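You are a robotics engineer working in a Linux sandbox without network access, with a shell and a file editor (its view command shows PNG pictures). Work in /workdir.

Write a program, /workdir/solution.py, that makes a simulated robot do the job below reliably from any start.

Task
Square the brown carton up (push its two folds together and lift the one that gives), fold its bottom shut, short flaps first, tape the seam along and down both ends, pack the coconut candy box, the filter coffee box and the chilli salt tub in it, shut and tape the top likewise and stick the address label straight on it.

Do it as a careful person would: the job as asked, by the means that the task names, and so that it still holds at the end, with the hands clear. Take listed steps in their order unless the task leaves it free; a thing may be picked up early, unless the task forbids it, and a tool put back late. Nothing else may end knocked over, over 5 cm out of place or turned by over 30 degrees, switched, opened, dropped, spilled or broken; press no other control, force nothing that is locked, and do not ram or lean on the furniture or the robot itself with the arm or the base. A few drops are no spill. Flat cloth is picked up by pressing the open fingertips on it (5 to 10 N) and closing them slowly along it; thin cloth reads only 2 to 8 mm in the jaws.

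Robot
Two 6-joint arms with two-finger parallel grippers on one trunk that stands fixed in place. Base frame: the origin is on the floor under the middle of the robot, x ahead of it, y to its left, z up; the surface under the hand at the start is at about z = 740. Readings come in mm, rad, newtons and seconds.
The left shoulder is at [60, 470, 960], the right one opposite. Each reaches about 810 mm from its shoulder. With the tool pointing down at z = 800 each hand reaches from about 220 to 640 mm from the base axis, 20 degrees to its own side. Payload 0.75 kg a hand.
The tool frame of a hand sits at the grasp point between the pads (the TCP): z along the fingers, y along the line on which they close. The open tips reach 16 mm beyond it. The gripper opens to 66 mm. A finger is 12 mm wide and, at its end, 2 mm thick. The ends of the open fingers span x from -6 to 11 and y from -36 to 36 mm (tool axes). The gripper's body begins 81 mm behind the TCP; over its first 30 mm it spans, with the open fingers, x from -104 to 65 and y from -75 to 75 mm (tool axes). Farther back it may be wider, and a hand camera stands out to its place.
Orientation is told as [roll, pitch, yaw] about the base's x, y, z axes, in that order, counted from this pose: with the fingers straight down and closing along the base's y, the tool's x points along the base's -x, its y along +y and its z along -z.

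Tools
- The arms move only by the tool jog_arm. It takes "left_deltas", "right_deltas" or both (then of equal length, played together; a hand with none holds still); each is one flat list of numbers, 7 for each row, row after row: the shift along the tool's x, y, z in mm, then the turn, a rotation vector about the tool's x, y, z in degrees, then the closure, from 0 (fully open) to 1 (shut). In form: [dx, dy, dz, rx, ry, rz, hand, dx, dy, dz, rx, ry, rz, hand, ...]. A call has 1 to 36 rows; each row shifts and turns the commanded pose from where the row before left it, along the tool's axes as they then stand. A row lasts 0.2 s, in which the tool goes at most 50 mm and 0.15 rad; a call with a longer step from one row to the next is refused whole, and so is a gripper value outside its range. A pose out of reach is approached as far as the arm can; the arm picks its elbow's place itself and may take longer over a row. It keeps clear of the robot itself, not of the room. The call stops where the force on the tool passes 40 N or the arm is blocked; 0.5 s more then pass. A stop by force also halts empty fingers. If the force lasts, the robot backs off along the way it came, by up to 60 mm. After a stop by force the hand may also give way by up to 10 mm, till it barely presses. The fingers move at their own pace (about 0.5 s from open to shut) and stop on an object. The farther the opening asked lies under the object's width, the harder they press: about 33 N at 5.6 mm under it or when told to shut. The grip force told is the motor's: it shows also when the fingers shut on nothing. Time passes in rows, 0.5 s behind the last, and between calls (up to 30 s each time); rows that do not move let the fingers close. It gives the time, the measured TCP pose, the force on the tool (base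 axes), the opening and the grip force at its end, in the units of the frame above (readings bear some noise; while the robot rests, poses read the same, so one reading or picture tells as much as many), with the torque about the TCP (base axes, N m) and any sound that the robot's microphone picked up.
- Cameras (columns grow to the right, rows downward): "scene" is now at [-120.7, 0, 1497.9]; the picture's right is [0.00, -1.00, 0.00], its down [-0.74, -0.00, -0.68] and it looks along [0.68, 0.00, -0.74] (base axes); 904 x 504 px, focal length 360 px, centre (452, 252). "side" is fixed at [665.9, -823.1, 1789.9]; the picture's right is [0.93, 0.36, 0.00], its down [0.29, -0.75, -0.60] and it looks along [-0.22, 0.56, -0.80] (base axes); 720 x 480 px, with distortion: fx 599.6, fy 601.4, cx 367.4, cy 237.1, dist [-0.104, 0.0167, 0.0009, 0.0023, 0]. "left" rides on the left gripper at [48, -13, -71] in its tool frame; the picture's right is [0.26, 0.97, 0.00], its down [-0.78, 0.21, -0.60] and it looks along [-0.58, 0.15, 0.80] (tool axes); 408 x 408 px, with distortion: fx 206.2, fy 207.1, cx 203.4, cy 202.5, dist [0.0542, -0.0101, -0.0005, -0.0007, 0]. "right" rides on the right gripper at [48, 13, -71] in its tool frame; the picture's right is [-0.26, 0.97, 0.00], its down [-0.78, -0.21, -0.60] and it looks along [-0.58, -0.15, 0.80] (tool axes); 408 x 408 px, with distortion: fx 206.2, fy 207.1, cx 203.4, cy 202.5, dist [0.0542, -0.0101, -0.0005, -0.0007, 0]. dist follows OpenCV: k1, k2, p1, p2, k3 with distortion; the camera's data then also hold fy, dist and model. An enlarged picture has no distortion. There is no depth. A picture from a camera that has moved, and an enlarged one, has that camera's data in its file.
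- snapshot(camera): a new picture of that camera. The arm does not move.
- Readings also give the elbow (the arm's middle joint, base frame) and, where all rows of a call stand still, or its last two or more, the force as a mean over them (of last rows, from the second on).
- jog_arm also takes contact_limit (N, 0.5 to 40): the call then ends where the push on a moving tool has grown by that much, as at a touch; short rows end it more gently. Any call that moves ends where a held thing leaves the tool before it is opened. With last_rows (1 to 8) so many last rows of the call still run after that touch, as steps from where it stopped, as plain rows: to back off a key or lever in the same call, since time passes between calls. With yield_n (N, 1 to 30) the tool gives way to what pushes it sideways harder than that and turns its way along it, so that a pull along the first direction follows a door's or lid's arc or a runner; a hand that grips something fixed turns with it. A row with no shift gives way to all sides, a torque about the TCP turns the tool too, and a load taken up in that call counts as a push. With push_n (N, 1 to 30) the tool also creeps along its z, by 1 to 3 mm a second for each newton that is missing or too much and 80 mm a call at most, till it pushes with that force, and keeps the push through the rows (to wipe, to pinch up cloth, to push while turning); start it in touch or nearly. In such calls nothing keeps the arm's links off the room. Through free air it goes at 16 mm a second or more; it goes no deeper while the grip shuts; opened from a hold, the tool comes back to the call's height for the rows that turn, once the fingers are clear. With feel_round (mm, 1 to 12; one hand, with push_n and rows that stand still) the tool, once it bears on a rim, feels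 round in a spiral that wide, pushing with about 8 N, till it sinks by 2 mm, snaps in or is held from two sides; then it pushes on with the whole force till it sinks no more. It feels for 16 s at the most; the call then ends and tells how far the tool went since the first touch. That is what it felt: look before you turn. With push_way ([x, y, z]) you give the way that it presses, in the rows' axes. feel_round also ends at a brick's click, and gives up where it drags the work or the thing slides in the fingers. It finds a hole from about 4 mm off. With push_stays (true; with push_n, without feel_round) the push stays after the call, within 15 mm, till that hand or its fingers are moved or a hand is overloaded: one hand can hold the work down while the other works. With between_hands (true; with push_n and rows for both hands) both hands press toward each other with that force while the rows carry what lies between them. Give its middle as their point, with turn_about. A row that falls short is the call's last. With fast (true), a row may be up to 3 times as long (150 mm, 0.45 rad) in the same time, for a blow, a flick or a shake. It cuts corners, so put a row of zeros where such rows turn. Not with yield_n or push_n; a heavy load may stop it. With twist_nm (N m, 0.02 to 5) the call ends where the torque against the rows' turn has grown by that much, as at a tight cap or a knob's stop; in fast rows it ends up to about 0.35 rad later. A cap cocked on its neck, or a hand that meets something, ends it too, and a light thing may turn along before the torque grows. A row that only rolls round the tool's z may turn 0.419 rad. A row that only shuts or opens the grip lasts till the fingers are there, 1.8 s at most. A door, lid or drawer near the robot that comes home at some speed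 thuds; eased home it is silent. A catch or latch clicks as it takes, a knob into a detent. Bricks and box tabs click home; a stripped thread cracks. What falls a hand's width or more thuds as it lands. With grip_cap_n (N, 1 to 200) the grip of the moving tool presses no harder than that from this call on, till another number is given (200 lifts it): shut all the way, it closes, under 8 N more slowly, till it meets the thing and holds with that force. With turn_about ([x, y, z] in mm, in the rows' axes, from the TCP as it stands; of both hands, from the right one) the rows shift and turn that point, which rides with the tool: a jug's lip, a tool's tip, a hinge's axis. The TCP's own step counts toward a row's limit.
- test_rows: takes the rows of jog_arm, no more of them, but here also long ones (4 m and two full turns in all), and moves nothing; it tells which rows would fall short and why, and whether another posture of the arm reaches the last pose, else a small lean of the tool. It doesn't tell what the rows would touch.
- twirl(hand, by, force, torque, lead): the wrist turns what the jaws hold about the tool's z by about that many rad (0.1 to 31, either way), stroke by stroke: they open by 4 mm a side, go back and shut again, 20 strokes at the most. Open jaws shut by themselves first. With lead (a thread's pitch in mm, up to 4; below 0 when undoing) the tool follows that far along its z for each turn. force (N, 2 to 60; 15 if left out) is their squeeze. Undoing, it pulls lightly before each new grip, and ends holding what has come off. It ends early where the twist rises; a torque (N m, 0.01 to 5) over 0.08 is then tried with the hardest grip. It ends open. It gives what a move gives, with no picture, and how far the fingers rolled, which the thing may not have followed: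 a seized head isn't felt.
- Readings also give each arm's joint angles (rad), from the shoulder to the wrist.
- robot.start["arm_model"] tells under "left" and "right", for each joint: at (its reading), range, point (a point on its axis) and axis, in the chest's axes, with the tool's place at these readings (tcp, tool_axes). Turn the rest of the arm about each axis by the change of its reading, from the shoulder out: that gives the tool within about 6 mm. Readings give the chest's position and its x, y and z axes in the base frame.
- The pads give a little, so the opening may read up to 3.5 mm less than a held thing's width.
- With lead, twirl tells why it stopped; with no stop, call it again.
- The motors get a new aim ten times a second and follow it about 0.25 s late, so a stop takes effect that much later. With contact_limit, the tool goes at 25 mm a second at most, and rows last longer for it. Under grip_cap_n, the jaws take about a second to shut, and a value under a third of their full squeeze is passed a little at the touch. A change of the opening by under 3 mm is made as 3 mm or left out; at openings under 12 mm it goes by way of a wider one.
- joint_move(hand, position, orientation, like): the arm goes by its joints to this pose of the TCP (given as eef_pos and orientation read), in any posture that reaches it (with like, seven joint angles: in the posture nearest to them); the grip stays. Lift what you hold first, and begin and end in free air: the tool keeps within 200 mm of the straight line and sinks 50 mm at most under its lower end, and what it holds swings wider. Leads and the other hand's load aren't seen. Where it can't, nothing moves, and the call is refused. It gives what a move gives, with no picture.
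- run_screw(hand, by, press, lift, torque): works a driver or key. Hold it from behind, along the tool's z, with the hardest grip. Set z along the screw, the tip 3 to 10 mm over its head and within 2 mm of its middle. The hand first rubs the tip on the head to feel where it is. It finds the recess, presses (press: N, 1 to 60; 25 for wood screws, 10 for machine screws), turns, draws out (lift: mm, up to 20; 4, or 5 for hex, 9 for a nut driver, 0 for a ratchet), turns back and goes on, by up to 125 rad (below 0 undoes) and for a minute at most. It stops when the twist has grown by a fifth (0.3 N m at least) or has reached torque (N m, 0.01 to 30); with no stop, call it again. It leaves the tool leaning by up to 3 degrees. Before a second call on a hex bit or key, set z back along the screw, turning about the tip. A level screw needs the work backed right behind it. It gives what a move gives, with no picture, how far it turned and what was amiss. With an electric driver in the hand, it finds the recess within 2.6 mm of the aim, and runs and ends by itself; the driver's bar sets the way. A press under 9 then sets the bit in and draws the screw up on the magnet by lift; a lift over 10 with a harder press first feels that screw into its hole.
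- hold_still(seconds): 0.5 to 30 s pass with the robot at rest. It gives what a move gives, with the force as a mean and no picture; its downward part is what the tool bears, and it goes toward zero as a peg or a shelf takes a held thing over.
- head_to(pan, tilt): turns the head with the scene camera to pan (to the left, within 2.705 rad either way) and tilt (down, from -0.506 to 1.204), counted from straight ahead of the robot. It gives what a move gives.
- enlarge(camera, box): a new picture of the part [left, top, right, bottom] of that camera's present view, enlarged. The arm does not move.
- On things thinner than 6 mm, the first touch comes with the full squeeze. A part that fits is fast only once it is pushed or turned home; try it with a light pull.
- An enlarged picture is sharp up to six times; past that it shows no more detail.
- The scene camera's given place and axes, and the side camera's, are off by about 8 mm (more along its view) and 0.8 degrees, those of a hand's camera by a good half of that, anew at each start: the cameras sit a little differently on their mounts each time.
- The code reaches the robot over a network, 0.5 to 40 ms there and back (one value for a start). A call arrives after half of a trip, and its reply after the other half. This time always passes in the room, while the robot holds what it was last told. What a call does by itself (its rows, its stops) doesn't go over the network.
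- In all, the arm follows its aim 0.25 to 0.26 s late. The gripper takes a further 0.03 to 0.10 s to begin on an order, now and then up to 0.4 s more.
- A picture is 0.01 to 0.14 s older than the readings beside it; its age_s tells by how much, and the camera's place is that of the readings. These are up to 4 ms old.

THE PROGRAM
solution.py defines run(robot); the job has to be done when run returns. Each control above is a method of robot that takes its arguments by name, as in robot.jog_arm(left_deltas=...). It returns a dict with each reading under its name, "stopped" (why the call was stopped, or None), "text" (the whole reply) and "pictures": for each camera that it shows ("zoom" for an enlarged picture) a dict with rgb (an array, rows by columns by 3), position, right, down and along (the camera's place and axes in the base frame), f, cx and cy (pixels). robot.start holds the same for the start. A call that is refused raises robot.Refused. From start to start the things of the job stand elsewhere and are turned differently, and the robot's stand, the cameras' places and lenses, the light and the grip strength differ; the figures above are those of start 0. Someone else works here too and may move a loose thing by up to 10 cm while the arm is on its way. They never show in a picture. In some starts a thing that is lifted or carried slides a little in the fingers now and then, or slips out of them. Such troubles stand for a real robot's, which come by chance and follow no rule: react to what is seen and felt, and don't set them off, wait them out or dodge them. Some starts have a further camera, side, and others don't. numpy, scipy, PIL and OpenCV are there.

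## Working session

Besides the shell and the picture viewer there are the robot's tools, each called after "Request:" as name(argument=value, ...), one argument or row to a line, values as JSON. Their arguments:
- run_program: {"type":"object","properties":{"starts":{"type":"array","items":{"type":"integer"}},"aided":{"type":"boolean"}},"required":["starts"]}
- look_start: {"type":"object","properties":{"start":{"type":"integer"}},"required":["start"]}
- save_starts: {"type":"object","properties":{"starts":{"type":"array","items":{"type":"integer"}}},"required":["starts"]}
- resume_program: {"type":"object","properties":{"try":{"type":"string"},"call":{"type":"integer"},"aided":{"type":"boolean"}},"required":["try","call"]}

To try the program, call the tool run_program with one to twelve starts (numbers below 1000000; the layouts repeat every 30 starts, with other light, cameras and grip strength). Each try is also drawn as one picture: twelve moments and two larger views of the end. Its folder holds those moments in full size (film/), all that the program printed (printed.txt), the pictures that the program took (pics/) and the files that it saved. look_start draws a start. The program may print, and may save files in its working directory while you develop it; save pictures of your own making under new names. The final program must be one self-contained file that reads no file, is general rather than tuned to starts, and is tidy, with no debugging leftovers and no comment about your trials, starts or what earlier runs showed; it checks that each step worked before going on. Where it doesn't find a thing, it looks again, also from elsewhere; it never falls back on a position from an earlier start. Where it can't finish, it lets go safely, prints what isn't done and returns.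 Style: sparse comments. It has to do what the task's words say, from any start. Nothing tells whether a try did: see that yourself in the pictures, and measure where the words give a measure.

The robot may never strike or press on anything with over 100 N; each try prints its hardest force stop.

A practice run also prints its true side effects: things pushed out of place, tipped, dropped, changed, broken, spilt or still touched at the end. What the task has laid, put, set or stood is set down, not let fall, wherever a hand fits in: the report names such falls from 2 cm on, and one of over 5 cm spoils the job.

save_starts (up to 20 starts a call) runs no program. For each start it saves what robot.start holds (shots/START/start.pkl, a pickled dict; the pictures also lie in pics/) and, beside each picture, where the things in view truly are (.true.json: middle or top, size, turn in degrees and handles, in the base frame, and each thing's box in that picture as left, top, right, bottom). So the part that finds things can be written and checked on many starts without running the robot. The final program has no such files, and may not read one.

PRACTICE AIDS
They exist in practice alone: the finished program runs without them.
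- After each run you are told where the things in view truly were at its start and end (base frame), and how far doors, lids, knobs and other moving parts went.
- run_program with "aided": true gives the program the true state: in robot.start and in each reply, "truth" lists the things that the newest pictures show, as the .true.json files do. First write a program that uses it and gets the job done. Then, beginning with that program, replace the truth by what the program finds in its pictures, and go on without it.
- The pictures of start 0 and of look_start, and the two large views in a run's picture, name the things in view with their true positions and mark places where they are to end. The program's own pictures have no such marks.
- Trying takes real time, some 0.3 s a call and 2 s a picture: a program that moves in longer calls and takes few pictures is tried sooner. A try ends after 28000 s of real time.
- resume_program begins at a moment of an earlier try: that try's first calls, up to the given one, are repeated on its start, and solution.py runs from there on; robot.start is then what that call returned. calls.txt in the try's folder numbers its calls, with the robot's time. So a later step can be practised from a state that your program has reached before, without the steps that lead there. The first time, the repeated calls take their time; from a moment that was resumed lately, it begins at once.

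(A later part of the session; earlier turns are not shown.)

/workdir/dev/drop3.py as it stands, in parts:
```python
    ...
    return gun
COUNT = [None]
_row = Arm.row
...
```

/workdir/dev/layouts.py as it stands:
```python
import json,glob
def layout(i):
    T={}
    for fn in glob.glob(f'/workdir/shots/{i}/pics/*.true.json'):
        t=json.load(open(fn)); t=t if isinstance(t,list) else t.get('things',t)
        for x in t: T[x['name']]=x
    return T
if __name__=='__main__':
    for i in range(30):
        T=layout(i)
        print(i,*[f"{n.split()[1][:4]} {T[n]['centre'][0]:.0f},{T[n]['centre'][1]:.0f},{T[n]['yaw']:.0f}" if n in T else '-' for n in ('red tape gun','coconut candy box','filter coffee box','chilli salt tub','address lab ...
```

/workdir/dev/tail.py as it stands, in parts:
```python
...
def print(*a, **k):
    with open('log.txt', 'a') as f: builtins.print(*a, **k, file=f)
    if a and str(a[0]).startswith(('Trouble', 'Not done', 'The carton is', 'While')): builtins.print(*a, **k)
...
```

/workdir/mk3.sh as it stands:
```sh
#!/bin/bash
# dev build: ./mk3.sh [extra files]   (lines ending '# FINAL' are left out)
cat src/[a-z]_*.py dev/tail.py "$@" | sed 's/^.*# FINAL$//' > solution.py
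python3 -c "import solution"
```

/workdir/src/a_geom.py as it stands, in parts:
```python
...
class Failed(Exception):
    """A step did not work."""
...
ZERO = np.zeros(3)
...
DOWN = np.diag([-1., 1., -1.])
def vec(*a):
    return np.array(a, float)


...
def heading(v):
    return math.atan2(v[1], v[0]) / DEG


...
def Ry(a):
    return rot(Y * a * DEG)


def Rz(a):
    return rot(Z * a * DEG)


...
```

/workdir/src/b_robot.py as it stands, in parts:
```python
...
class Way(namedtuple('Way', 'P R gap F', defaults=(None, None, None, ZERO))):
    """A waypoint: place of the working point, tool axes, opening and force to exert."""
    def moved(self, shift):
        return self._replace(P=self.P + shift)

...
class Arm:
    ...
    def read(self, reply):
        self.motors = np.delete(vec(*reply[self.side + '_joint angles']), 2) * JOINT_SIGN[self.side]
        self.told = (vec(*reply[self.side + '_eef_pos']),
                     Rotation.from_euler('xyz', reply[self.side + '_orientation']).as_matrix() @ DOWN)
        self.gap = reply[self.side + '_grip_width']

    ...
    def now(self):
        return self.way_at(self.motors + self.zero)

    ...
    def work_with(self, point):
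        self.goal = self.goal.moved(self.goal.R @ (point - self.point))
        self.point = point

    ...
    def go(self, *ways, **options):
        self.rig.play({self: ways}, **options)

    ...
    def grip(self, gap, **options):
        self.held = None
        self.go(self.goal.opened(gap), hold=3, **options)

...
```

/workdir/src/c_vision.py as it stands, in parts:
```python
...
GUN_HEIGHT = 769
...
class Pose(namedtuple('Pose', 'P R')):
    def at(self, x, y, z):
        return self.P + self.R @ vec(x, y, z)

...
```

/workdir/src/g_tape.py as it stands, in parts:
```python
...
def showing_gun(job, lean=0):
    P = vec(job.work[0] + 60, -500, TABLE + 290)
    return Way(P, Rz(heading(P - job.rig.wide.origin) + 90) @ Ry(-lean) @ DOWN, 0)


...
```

```bash
cd /workdir && ls runs/103_start190 && cat runs/103_start190/printed.txt && python3 dev/layouts.py 2>/dev/null | head -40; cat dev/tail.py
```

```text
calls.txt
film
film.png
pics
printed.txt
solution.py
Trouble taping the bottom: the tape gun has slipped out of the fingers.
Trouble taping the bottom: a pose is out of reach.
Trouble taping the bottom: the right arm was stopped: stopped (right hand): the force on the tool passed its limit at 48 N (the readings are from after the stop); the commanded pose is now the measured one.
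Trouble taping the bottom: a pose is out of reach.
Trouble taping the bottom: a pose is out of reach.
Trouble taping the bottom: stopped in row 4 (right hand): the force on the tool passed its limit at 66 N (the readings are from after the stop); the commanded pose is now the measured one.
Trouble taping the bottom: a pose is out of reach.
Trouble taping the bottom: a pose is out of reach.
Not done: taping the bottom, turning the carton upright, packing the goods, folding the top shut, taping the top, sticking the label on.
0 | - | cand 323,93,1 | coff 441,300,-16 | salt 332,209,-111 | labe 472,144,-115
1 | - | cand 414,44,-22 | coff 310,145,0 | salt 352,266,110 | labe 505,160,-90
2 | - | cand 336,39,159 | coff 336,148,-160 | salt 367,297,79 | labe 566,101,-111
3 | - | cand 481,100,166 | coff 428,319,-73 | salt 354,140,-51 | labe 552,235,-103
4 | - | cand 481,194,91 | coff 352,166,-31 | salt 423,313,-132 | labe 592,202,-71
5 | - | cand 389,104,87 | coff 293,67,53 | salt 404,270,-19 | labe 520,193,-67
6 | - | cand 400,140,-155 | coff 381,258,-21 | salt 461,395,-92 | labe 582,250,-78
7 | - | cand 360,52,-9 | coff 318,148,-3 | salt 326,280,38 | labe 495,152,-95
8 | - | cand 340,183,-98 | coff 407,370,150 | salt 477,95,-31 | labe 555,210,-90
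9 | - | cand 386,131,-12 | coff 393,253,-83 | salt 314,228,-176 | labe 526,140,-73
10 | - | cand 433,153,78 | coff 309,340,-100 | salt 482,348,55 | labe 555,210,-90
11 | - | cand 392,90,-6 | coff 498,270,-174 | salt 526,96,-132 | labe 658,167,-79
12 | - | cand 320,60,0 | coff 437,260,0 | salt 282,302,103 | labe 505,160,-90
13 | - | cand 488,19,-22 | coff 253,222,152 | salt 305,68,34 | labe 471,181,-80
14 | - | cand 340,151,-47 | coff 300,336,100 | salt 428,280,5 | labe 505,210,-90
15 | - | cand 371,88,-156 | coff 424,221,-11 | salt 514,58,10 | labe 622,110,-91
16 | - | cand 414,209,0 | coff 431,281,179 | salt 314,302,32 | labe 555,160,-90
17 | tape 533,-502,28 | cand 555,61,-11 | coff 400,81,79 | salt 388,233,100 | labe 572,192,-102
18 | - | cand 326,271,-58 | coff 436,320,79 | salt 445,226,-90 | labe 555,260,-90
19 | - | cand 553,45,-179 | coff 340,293,-140 | salt 398,83,-168 | labe 559,162,-78
20 | - | cand 364,169,8 | coff 436,292,129 | salt 524,111,138 | labe 643,207,-98
21 | - | cand 370,60,0 | coff 360,145,0 | salt 314,313,159 | labe 555,160,-90
22 | - | cand 384,58,0 | coff 560,37,5 | salt 381,291,-164 | labe 555,160,-90
23 | - | cand 398,339,107 | coff 340,221,6 | salt 476,118,-91 | labe 555,210,-90
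24 | - | cand 429,98,16 | coff 434,245,-141 | salt 316,316,62 | labe 587,222,-111
25 | - | cand 314,84,15 | coff 457,305,-170 | salt 313,211,-9 | labe 456,190,-101
26 | - | cand 573,41,162 | coff 383,49,-111 | salt 466,280,131 | labe 555,160,-90
27 | - | cand 317,57,-12 | coff 333,348,-7 | salt 297,253,-5 | labe 457,79,-91
28 | - | cand 431,154,10 | coff 427,369,-156 | salt 576,68,114 | labe 542,268,-91
29 | - | cand 374,114,177 | coff 495,301,-157 | salt 333,241,-171 | labe 539,176,-87


# ================================================================ DEV
import pickle, glob, time, traceback
from PIL import Image
np.set_printoptions(linewidth=200, formatter={'float': lambda v: f'{v:.4g}' if abs(v) > .005 else '0'})
TRUTH = {}
LAST = 99
TRIES = 5
_call = Rig.call
def _counted(self, tool, **k):
    self.n = getattr(self, 'n', 0) + 1
    r = _call(self, tool, **k)
    self.t = r.get('time', getattr(self, 't', 0))
    for t in r.get('truth') or []: TRUTH[t['name'].replace('brown carton ', '')] = t
    if r.get('stopped'): print('STOP', self.n, r['stopped'][:130])
    if 'as far as the arm can' in r.get('text', ''): print('SHORT', self.n, r['text'].split('as far as the arm can')[1][:100])
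    for l in r.get('text', '').split('\n'):
        if 'heard' in l.lower(): self.heard = getattr(self, 'heard', []) + [l[7:70]]
    for h in SHOULDER:
        if h + '_wrist_force' in r: getattr(self, h).F = vec(*r[h + '_wrist_force'])
    return r
Rig.call = _counted
def truth(job):
    if 'truth' in job.rig.robot.start: job.rig.call('snapshot', camera='scene')
    return TRUTH
def truth_lying(job):
    T = truth(job)
    if 'brown carton' not in T: return ''
    c = T['brown carton']; return f"| true {c['centre']} {c['yaw'] + 90} tilt {c['tilt']} wall {T['left wall']['now']}"
def truth_box(job):
    T = truth(job)
    if not {'brown carton', 'left wall', 'right wall'} <= set(T): return ''
    c = T['brown carton']; P = (vec(*T['left wall']['centre']) + vec(*T['right wall']['centre'])) / 2
    f = lambda e: [round(T.get(f'{n} {e} flap', {'now': -99})['now']) for n in ('back', 'left', 'front', 'right')]
    return f"| true {P.round()} {wrap(c['yaw'] + 90, 180)} tilt {c['tilt']} wall {T['left wall']['now']} bot {f('bottom')} top {f('top')}"
def lags(job):
    h = getattr(job.rig, 'heard', []); job.rig.heard = []
    return ' '.join(f"{a.side[0]} {(a.now.P - a.goal.P).round()} F{a.F.round()} w{a.gap:.0f}" for a in job.rig.arms) + (f' {h}' if h else '')
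def compare(job):
    T = truth(job); out = []
    for n, p in [(g.name, p) for g, p in job.goods.items()] + [('red tape gun', job.gun_home), ('address label', job.label)]:
        if n in T: out.append(f"{n.split()[1]} {(p.P - T[n]['centre'])[:2].round(1)} {wrap(heading(p.R[:, 0]) - T[n]['yaw'], 90):.1f}")
    print('errors', *out, 'work', job.work)
def shot(job, name, P=None, size=420, side=True):
    P = vec(380, -220, 840) if P is None else P
    Image.fromarray(job.rig.look(P, size).rgb).save(name + 'c.png')
    c = SIDE.get('c')
    if c and side:
        s = Sight(dict(c, rgb=None), np.zeros(6)); u = s.project(P); h = vec(1.5, 1) * size * s.scale(P) / 2
        box = np.r_[np.maximum(u - h, 0), np.minimum(u + h, (720, 480))]
        Image.fromarray(job.rig.call('enlarge', camera='side', box=[int(v) for v in box])['pictures']['zoom']['rgb']).save(name + 'i.png')
SIDE = {}
def plain(v):
    if isinstance(v, Pose): return ('@pose', v.P, v.R)
    if isinstance(v, Way): return ('@way', *v)
    if isinstance(v, Good): return ('@good', *v)
    if isinstance(v, Sight): return ('@sight', dict(v.picture, rgb=v.rgb[..., :0]))
    if isinstance(v, list): return [plain(x) for x in v]
    if isinstance(v, dict): return {plain(k): plain(x) for k, x in v.items()}
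    return v
def unplain(v):
    if isinstance(v, tuple) and v and isinstance(v[0], str):
        if v[0] == '@pose': return Pose(*v[1:])
        if v[0] == '@way': return Way(*v[1:])
        if v[0] == '@good': return Good(*v[1:])
        if v[0] == '@sight': return Sight(v[1], np.zeros(6))
    if isinstance(v, list): return [unplain(x) for x in v]
    if isinstance(v, dict): return {unplain(k): unplain(x) for k, x in v.items()}
    return v
def objs(job): return job, job.rig, job.left, job.right
def mark(job, name):
    job.rig.wait(.5)
    st = [plain({k: v for k, v in o.__dict__.items() if k not in ('rig', 'robot', 'left', 'right', 'arms')}) for o in objs(job)]
    with open('state2.pkl', 'ab') as f: pickle.dump((job.rig.t, np.r_[job.left.motors, job.right.motors], st, TRUTH, SIDE), f)
    print('MARK', name, job.rig.n, 't', round(job.rig.t))
def restore(job):
    import os
    t = job.rig.robot.start['time']; key = np.r_[job.left.motors, job.right.motors]; found = []
    for fn in sorted(glob.glob('../*_' + os.getcwd().split('_')[-1] + '/state2.pkl'), reverse=True)[:12]:
        with open(fn, 'rb') as f:
            while True:
                try: t1, k1, st, T, S = pickle.load(f)
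                except EOFError: break
                found.append((abs(t1 - t) / (300 + t * 2) + np.abs(k1 - key).max(), fn, t1, st, T, S))
    d, fn, t1, st, T, S = min(found, key=lambda o: o[0])
    print('RESTORED', fn, round(d, 3), t1, t)
    if d > .12: raise SystemExit('NOT RESTORED')
    for o, d in zip(objs(job), st): o.__dict__.update({k: v for k, v in unplain(d).items() if k not in ('motors', 'told', 'gap', 'n')})
    job.packed = job.packed or []; TRUTH.update(T); SIDE.update(S); job.rig.wide.correct(job.rig.camera_error)
    job.rig.n = [s['n'] for s in st if 'n' in s][0]
def begin(job):
    robot = job.rig.robot; job.done = 0
    if robot.start['time'] > 0: restore(job)
    elif 'side' in robot.start['pictures']: SIDE['c'] = dict(robot.start['pictures']['side'], rgb=None)
def trouble(job, e):
    print('  FAILED call', job.rig.n, 't', round(job.rig.t), lags(job), truth_box(job), [f'{l.name}:{l.lineno}' for l in traceback.extract_tb(e.__traceback__)[2:5]]); shot(job, f'fail{job.rig.n}')
import builtins
def print(*a, **k):
    with open('log.txt', 'a') as f: builtins.print(*a, **k, file=f)
    if a and str(a[0]).startswith(('Trouble', 'Not done', 'The carton is', 'While')): builtins.print(*a, **k)
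IN_LINE_ = frame(-X, Z)
def truth_gun(job):
    T = truth(job)
    if 'red tape gun' not in T: return None
    g = T['red tape gun']; C = vec(*g['centre']); H = vec(*g['handles'][0]); R1 = job.right.now.R @ IN_LINE_ if C[2] > 800 else Rz(g['yaw'])
    def res(w):
        R = rot(w) @ R1; hx = math.hypot(R[0, 0], R[1, 0])
        return np.r_[(R @ vec(-93.2, -17, 0) - (H - C)) / .5, (math.acos(np.clip(R[2, 2], -1, 1)) / DEG - g['tilt']) / .4, hx * wrap(heading(R[:, 0]) - g['yaw']) / .4, w / .3]
    return Pose(C, rot(least_squares(res, np.ones(3) * .01).x) @ R1)
def gun_rel(job):
    G = truth_gun(job)
    if G is None: return ''
    w = job.right.now; p = w.P - w.R @ job.right.point
    return f'| true roller in tool {(w.R.T @ (G.at(140, -50, 0) - p)).round(1)} turn {(rotvec(w.R.T @ G.R @ IN_LINE_.T) / DEG).round(1)}'
def roller(job):
    G = truth_gun(job); T = TRUTH
    if G is None: return lags(job)
    c = T['brown carton']; R = Rz(wrap(c['yaw'] + 90, 180)); P = (vec(*T['left wall']['centre']) + vec(*T['right wall']['centre'])) / 2
    h = getattr(job.rig, 'heard', []); job.rig.heard = []; M = R.T @ G.R
    return f"{(R.T @ (G.at(140, -50, 0) - P)).round()} psi {math.atan2(M[1, 0], -M[2, 0]) / DEG:.0f} tilt {M[0, 0] / DEG:.0f} F{job.right.F.round()} box {(P - job.box.P).round()} {h or ''}"
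def truth_good(job, good, pose):
    T = truth(job)
    if good.name not in T: return ''
    g = T[good.name]
    return f"| good {(pose.R.T @ (vec(*g['centre']) - pose.P)).round()} yaw {wrap(g['yaw'] - pose.yaw, 180):.0f} tilt {g.get('tilt')}"
def truth_label(job, pose):
    g = truth(job).get('address label')
    return g and f"| label {(pose.R.T @ (vec(*g['centre']) - pose.P)).round()} yaw {wrap(g['yaw'] + 90 - pose.yaw, 180):.0f} tilt {g.get('tilt')}"
_arm_init = Arm.__init__
def _init(self, rig, side, reply):
    _arm_init(self, rig, side, reply if side in reply['pictures'] else dict(reply, pictures={side: {'rgb': np.random.randint(0, 255, (9, 9, 3))}}))
Arm.__init__ = _init
def trace(job, what):
    r = job.right; b = job.box
    print(what, 'aim', ((r.goal.P - b.P) @ b.R).round(), 'lag', ((r.now.P - r.goal.P) @ b.R).round(), f'w{r.gap:.0f}', 'true', roller(job))
```

View /workdir/runs/103_start190/film.png

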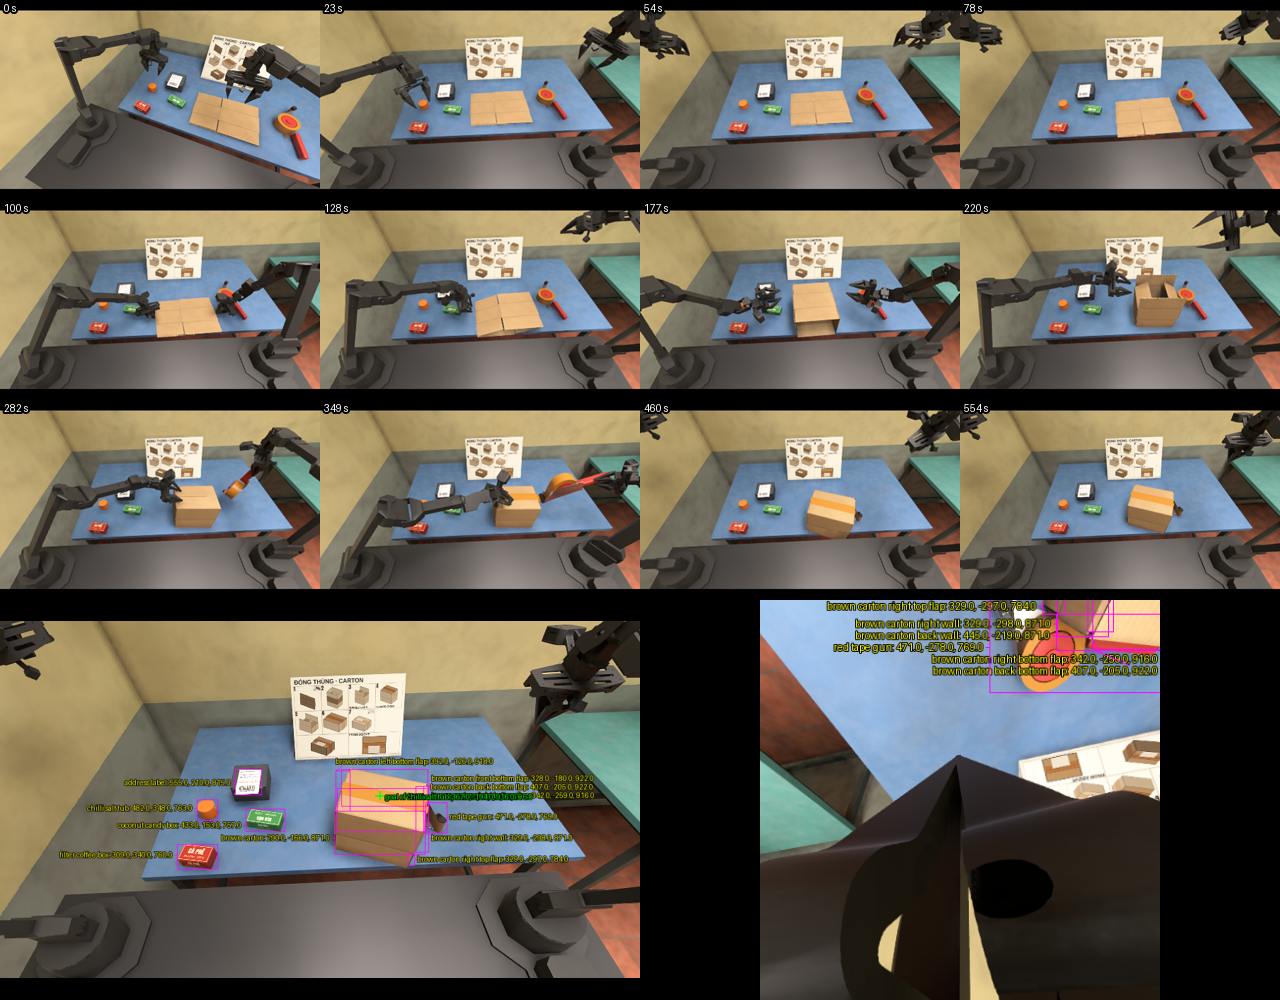

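```bash
cd /workdir && cat src/b_robot.py
```

```text
# ---------------------------------------------------------------- motion

class Way(namedtuple('Way', 'P R gap F', defaults=(None, None, None, ZERO))):
    """A waypoint: place of the working point, tool axes, opening and force to exert."""

    def moved(self, shift):
        return self._replace(P=self.P + shift)

    def backed(self, by):
        return self.moved(-by * self.R[:, 2])

    def pushing(self, force):
        return self._replace(F=force)

    def opened(self, gap):
        return self._replace(gap=gap)

    def after(self, last):
        return Way(*(old if new is None else new for new, old in zip(self, last)))

    def towards(self, end, rows):
        turn = rotvec(self.R.T @ end.R)
        return [Way(self.P + (end.P - self.P) * u, self.R @ rot(turn * u), end.gap, self.F + (end.F - self.F) * u)
                for u in np.arange(1, rows + 1) / rows]


def raised(ways, by):
    return [way.moved(Z * by) for way in ways]


class Arm:
    """One arm, in calibrated coordinates: `zero` is what its joint readings lack, `mount` what its base's place lacks."""

    def __init__(self, rig, side, reply):
        self.rig, self.side = rig, side
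        self.outward = Y if side == 'left' else -Y
        self.zero, self.mount, self.sense = np.zeros(6), ZERO, np.zeros(6)
        self.point, self.load = TIP, (ZERO, ZERO)
        self.goal, self.held = Way(gap=OPEN), None
        self.table_colour = find_table_colour(reply['pictures'][side]['rgb'])
        self.read(reply)
        self.resync()

    def read(self, reply):
        self.motors = np.delete(vec(*reply[self.side + '_joint angles']), 2) * JOINT_SIGN[self.side]
        self.told = (vec(*reply[self.side + '_eef_pos']),
                     Rotation.from_euler('xyz', reply[self.side + '_orientation']).as_matrix() @ DOWN)
        self.gap = reply[self.side + '_grip_width']

    def way_at(self, q):
        p, R = chain(self.side, q)[:2]
        return Way(p + self.mount + R @ self.point, R, self.goal.gap)

    def tcp(self, way):
        return way.P - way.R @ self.point - self.mount, way.R

    @property
    def now(self):
        return self.way_at(self.motors + self.zero)

    def resync(self):
        self.sent, self.plan, self.goal = self.told, self.motors + self.zero, self.now

    def work_with(self, point):
        self.goal = self.goal.moved(self.goal.R @ (point - self.point))
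        self.point = point

    def rows_to(self, start, end, step, turn):
        shift = max(norm(end.P - start.P), norm(end.P - start.P - (end.R - start.R) @ self.point))
        angle, force = norm(rotvec(start.R.T @ end.R)), norm(end.F - start.F)
        return max(1, math.ceil(max(shift / step, angle / turn, force / min(4, .4 * step))))

    def room(self, q, ways):
        """The least room (rad) that the joints keep on the way from q through the waypoints."""
        least, last = 1, self.way_at(q)
        for way in ways:
            way = way.after(last)
            for w in last.towards(way, self.rows_to(last, way, 20, .07)):
                following = nearest_posture(self.side, *self.tcp(w), q)
                if following is None:
                    return -9
                least = min(least, (following - LOW).min(), (HIGH - following).min(), .7 - np.abs(following - q).max())
                q = following
            last = way
        return least

    def best_posture(self, ways):
        options = [(self.room(q, ways), q) for q in postures(self.side, *self.tcp(ways[0]))]
        return max(options, key=lambda o: min(o[0], .3) + .02 * (o[1][4] > 0), default=(-9, None))

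    def joints(self, way, q):
        q = nearest_posture(self.side, *self.tcp(way), q)
        if q is None or (q < LOW - .03).any() or (q > HIGH).any():
            raise Failed(f'the {self.side} arm cannot reach {way.P.round()}')
        return q

    def row(self, way):
        """The next jog row; its aim leads the waypoint by what the soft joints will yield."""
        q = self.joints(way, self.plan)
        self.sense = np.clip(self.sense + (q - self.plan) / .01, -1, 1)
        self.plan, self.goal = q, way
        effort = torques(self.side, q, self.point, way.F) + torques(self.side, q, *self.load)
        p, R = chain(self.side, q - self.zero - lag(self.side, q, self.sense) + effort / STIFFNESS)[:2]
        p0, R0 = self.sent
        shift, turn = R0.T @ (p - p0), rotvec(R0.T @ R)
        shift, turn = shift / max(1, norm(shift) / 49.5), turn / max(1, norm(turn) / .148)
        self.sent = p0 + R0 @ shift, R0 @ rot(turn)
        return [float(v) for v in (*shift, *turn / DEG, 1 - way.gap / OPEN)]

    def look(self):
        """A picture of the hand's camera, placed by the calibrated joints."""
        picture = self.rig.call('enlarge', camera=self.side, box=[0, 0, 408, 408])['pictures']['zoom']
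        sight = Sight(picture, np.zeros(6), self.table_colour)
        (p, R), now = self.told, self.now
        turn = now.R @ R.T
        sight.origin, sight.axes = now.P - now.R @ self.point + turn @ (sight.origin - p), sight.axes @ turn.T
        return sight

    def go(self, *ways, **options):
        self.rig.play({self: ways}, **options)

    def shift(self, by, **options):
        self.go(Way(self.goal.P + by), **options)

    def grip(self, gap, **options):
        self.held = None
        self.go(self.goal.opened(gap), hold=3, **options)

    def mind(self, name):
        """From now on, notice if the fingers close further."""
        self.held = name, self.gap - 8

    def check_hold(self):
        if self.held and self.gap < self.held[1]:
            (name, _), self.held = self.held, None
            raise Failed(f'the {name} has slipped out of the fingers')

    def jump(self, q, splits=2):
        """Go to a posture by the joints, in halves if the whole move is refused."""
        p, R = chain(self.side, q - self.zero)[:2]
        try:
            reply = self.rig.call('joint_move', hand=self.side, position=p.tolist(),
                                  orientation=Rotation.from_matrix(R @ DOWN).as_euler('xyz').tolist(),
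                                  like=np.insert((q - self.zero) * JOINT_SIGN[self.side], 2, 0).tolist())
        except Failed:
            print('refused', self.side, self.plan, q, splits)  # DEV
            if not splits:
                raise
            self.jump((self.plan + q) / 2, splits - 1)
            return self.jump(q, splits - 1)
        if reply['stopped']:
            self.resync()
            raise Failed(f'the {self.side} arm was stopped: {reply["stopped"]}')
        self.sense = np.clip(self.sense + (q - self.plan) / .01, -1, 1)
        self.sent, self.plan, self.goal = (p, R), q, self.way_at(q)

    @property
    def parked(self):
        return np.abs(self.plan[:3] - PARKED).max() < .05

    def withdraw(self):
        """Stop pressing, draw the empty hand back and up, and park it."""
        self.load = ZERO, ZERO
        self.work_with(TIP)
        if self.parked:
            return
        here = self.now
        for back, up in ((30, 110), (60, 50), (80, 0), (0, 40)):
            way = here.backed(back).moved(Z * up)
            if self.room(self.plan, [here, way]) > 0:
                self.go(here, way, step=20)
                break
        else:
            self.rig.call('jog_arm', **{self.side + '_deltas': [0, 0, -20, 0, 0, 0, 1 - here.gap / OPEN] * 4})
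            self.resync()
        self.park()

    def park(self):
        if not self.parked:
            self.jump(np.r_[PARKED, self.plan[3:]])

    def enter(self, ways):
        """Come from the parking place to the first waypoint, in a posture that can follow the others."""
        room, q = self.best_posture(ways)
        if room < 0:
            raise Failed(f'the {self.side} arm has no way through {[w.P.round().tolist() for w in ways]}')
        self.park()
        self.jump(np.r_[PARKED, q[3:]])
        self.jump(q)
        self.go(ways[0])


class Rig:
    """Both arms and the cameras."""

    def __init__(self, robot):
        self.robot = robot
        self.left, self.right = self.arms = [Arm(self, side, robot.start) for side in ('left', 'right')]
        self.camera_error = np.zeros(6)
        self.wide = self.table_colour = None

    def call(self, tool, **arguments):
        try:
            reply = getattr(self.robot, tool)(**arguments)
        except self.robot.Refused as refusal:
            raise Failed(f'{tool} was refused: {refusal}') from None
        if 'left_eef_pos' in reply:
            for arm in self.arms:
                arm.read(reply)
        return reply

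    def wait(self, seconds):
        self.call('hold_still', seconds=seconds)

    def play(self, paths, step=34, turn=.12, hold=0, **options):
        """Move the arms through equally many waypoints each, at most `step` and `turn` a row."""
        arms, rows = list(paths), []
        last, qs = [arm.goal for arm in arms], [arm.plan for arm in arms]
        for ends in zip(*paths.values()):
            ends = [way.after(old) for way, old in zip(ends, last)]
            count = max(arm.rows_to(old, way, step, turn) for arm, old, way in zip(arms, last, ends))
            for ways in zip(*[old.towards(way, count) for old, way in zip(last, ends)]):
                following = [arm.joints(way, q) for arm, way, q in zip(arms, ways, qs)]
                parts = 1 + int(np.abs(np.subtract(following, qs)).max() / .22)
                rows += zip(*[old.towards(way, parts) for old, way in zip(last, ways)])
                last, qs = ways, following
        rows += [rows[-1]] * hold
        for _ in range(4 + len(rows) // 36):
            reply = self.call('jog_arm', **options, **{
                arm.side + '_deltas': [v for ways in rows[:36] for v in arm.row(ways[i])] for i, arm in enumerate(arms)})
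            stop = reply['stopped'] or 'as far as the arm can' in reply['text'] and 'a pose is out of reach'
            lost = stop and 'left the tool' in stop
            if lost and any(arm.held for arm in arms):
                self.wait(1)
            for arm in arms * bool(stop):
                arm.resync()
            for arm in arms:
                arm.check_hold()
            done = lost and re.search(r'row (\d+)', stop)
            if stop and not done:
                break
            rows = rows[min(int(done.group(1)), len(rows) - 1) if stop else 36:]
            if not rows:
                return
        raise Failed(stop)

    def settle(self, *arms, widest=math.inf):
        """Let the pressing hands go on until they bear on something with just their force, or are pried that far open."""
        for _ in range(8):
            misses = [unit(arm.goal.F) * ((arm.now.P - arm.goal.P) @ unit(arm.goal.F)) for arm in arms]
            if max(map(norm, misses)) < 1.5 or any(arm.gap > widest for arm in arms):
                break
            self.play({arm: [arm.goal.moved(miss)] for arm, miss in zip(arms, misses)})

    def both(self, *pairs, **options):
        self.play(dict(zip(self.arms, zip(*pairs))), **options)

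    def enter(self, pairs):
        for arm, ways in zip(self.arms, zip(*pairs)):
            arm.enter(ways)

    def park(self):
        for arm in self.arms:
            arm.park()

    def withdraw(self):
        for arm in self.arms:
            arm.withdraw()

    def face(self, pan, tilt):
        self.call('head_to', pan=pan, tilt=tilt)
        self.wide = Sight(self.call('snapshot', camera='scene')['pictures']['scene'], self.camera_error)

    def look(self, P, height):
        """An enlarged scene picture about a place, `height` mm high there."""
        wide = self.wide
        rows, columns = wide.rgb.shape[:2]
        half = vec(columns / rows, 1) * height * wide.scale(P) / 2
        u = wide.project(P)
        box = np.r_[np.maximum(u - half, 0), np.minimum(u + half, (columns, rows))]
        picture = self.call('enlarge', camera='scene', box=[int(v) for v in box])['pictures']['zoom']
        return Sight(picture, self.camera_error, self.table_colour)
```

```bash
cd /workdir && python3 - <<'E'
s=open('dev/drop3.py').read().split('COUNT = [None]')[0]
s+='''
_put = put_gun_back
DONE = []
def put_gun_back(job):
    if DONE: return _put(job)
    DONE.append(1)
    rng = np.random.default_rng(int(job.gun_home.P[0] * 1000)); right = job.right
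    yaw = rng.uniform(35, 80)
    home = Pose(vec(job.work[0] + rng.uniform(160, 185), rng.uniform(-290, -240), GUN_HEIGHT), Rz(yaw))
    lean = max(heading(job.gun.R[::-2, 0]), 10) + 20
    right.work_with(ZERO)
    def way(pitch, slant, up=0):
        P = home.at(141, -17, -29) + home.R @ Ry(pitch) @ vec(-235, 0, 29)
        return Way(P + Z * up, home.R @ Ry(-slant) @ DOWN, 0)
    try:
        right.go(showing_gun(job).moved(Z * 90), way(70, lean, 130), way(70, lean, 20), turn=.1)
        right.go(way(68, lean), way(50, 28), way(35, 20), step=14)
    except Failed as e: print('HOOK', e)
    print('DROP at', right.now.P.round(), home.P.round(), round(yaw))
    right.grip(50); job.gun = None; right.load = ZERO, ZERO
    raise Failed('injected drop')
TRIES = 6
LAST = 5
'''
open('dev/drop4.py','w').write(s)
E
./mk3.sh dev/drop4.py && sed -n 330,400p src/c_vision.py
```

```text
    def pose(x, y, yaw):
        return Pose(vec(x, y, GUN_HEIGHT) - Rz(yaw) @ HUB, Rz(yaw))

    def layer(part, own, others):
        return lambda *x: [pose(*x).place(part)], own, others

    layers = [layer(GUN_HANDLE, ['red'], ['table']), layer(GUN_ROLL, ['card', 'red'], ['table']),
              layer(GUN_DISC, ['red'], ['card'])]
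    guesses = [[(*middle(outline), yaw) for yaw in range(-60, 91, 15)]
               for area, outline in sight.blobs(sight.colour('red'), GUN_HEIGHT + 24, 1500)
               if area < 5000 and sight.share([cylinder(*middle(outline), 52, (GUN_HEIGHT + 24,))], 'card') > .3]
    for starts in guesses + ([[(*known.at(*HUB)[:2], known.yaw)]] if known else []):
        x, quality = sight.fit(layers, starts, (6, 6, 4))
        if quality > .85 and sight.share(layers[0][0](*x), 'red') > .25 and sight.share(layers[1][0](*x), 'card') > .2:
            return pose(*x)
    raise Failed('the tape gun is not seen')


def find_fallen_gun(sight, carton):
    """The gun on its plate, upside down, on edge or leaning on the trunk; the shiny plate may show any colour."""
    shown = cv2.dilate(sight.draw(carton), np.ones((9, 9))) == 0
    table = [outline for _, outline in sight.blobs(sight.colour('table'), TABLE, 8000)]
    sight.classes = {name: mask & shown for name, mask in sight.classes.items()}
    sight.classes['red'] &= sight.draw([TRUNK_TOP] + (table and [np.vstack(table)])) > 0

    def fitted(rest, height, outline):
        def pose(x, y, yaw):
            return Pose(vec(x, y, height), Rz(yaw) @ rest)

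        def layer(from_hub, from_plate, own, others):
            def shape(*x):
                gun = pose(*x)
                return [gun.place(part) for part in (from_hub if (sight.origin - gun.P) @ gun.R[:, 2] > 0 else from_plate)]
            return shape, own, others

        layers = [layer([GUN_ROLL, GUN_NOSE], [GUN_ROLL, GUN_NOSE], ['card'], ['table', 'red']),
                  layer([GUN_HANDLE, GUN_DISC], [GUN_HANDLE, GUN_DISC * vec(1, 1, -1)], ['red'] * 4, ['table', 'card']),
                  layer([], [GUN_PLATE], ['card', 'white'], [])]
        starts = [(*middle(sight.ground(sight.project(outline), height + (rest @ spot)[2])) - (Rz(yaw) @ rest @ spot)[:2], yaw)
                  for yaw in range(0, 360, 30) for spot in (GRIP, HUB)]
        x, quality = sight.fit(layers, starts, (10, 10, 8), covering=True)
        masks = covered([sight.draw(shape(*x)) for shape, _, _ in layers])
        roll, red, plate = ((mask * sight.weight(*colours)).sum() / sight.scale(outline[0]) ** 2
                            for mask, (_, *colours) in zip(masks, layers))
        print('fallen parts', vec(roll, red, plate).round(-2), round(quality, 2)) if quality > .8 and red > 4000 else 0  # DEV
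        return (roll + red + plate) * (quality > .8 and red > 4000 and roll + plate > 1000), pose(*x)

    options = [fitted(*rest, outline) for area, outline in sight.blobs(sight.colour('red'), GUN_HEIGHT, 500)
               if area < 12000 and middle(outline)[1] < -120
               for rest in GUN_RESTS + GUN_ON_TRUNK * bool(middle(outline)[0] < 280)]
    support, gun = max(options, key=lambda o: o[0], default=(0, None))
    print('fallen', vec(*[o[0] for o in options]).round(-3) / 1000)  # DEV
    if support <= 0:
        raise Failed('the tape gun is not seen')
    return gun


def find_label(sight, z, wanted):
    mask = cv2.morphologyEx(sight.colour('white').astype(np.uint8), cv2.MORPH_CLOSE, np.ones((7, 7)))
    for _, outline in sight.blobs(mask, z, 5000):
        centre, size, angle = cv2.minAreaRect(outline[:, :2].astype(np.float32))
        if abs(max(size) - 114) < 14 and abs(min(size) - 76) < 10 and wanted(vec(*centre)):
            return Pose(vec(*centre, z), Rz(wrap(angle + 90 * (size[1] > size[0]), 180)))
    raise Failed('the label is not seen')


def find_table_edge(sight):
    """The x of the table's near edge where the carton is worked on; the blue rim below it shows 20 mm nearer."""
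    xs, ys = np.mgrid[150:450:2., -620:350:10.]
    u = sight.project(np.dstack([xs, ys, np.full_like(xs, TABLE)])).astype(np.float32)
    blue = cv2.remap(sight.colour('table').astype(np.uint8), u[..., 0], u[..., 1], cv2.INTER_NEAREST)
```

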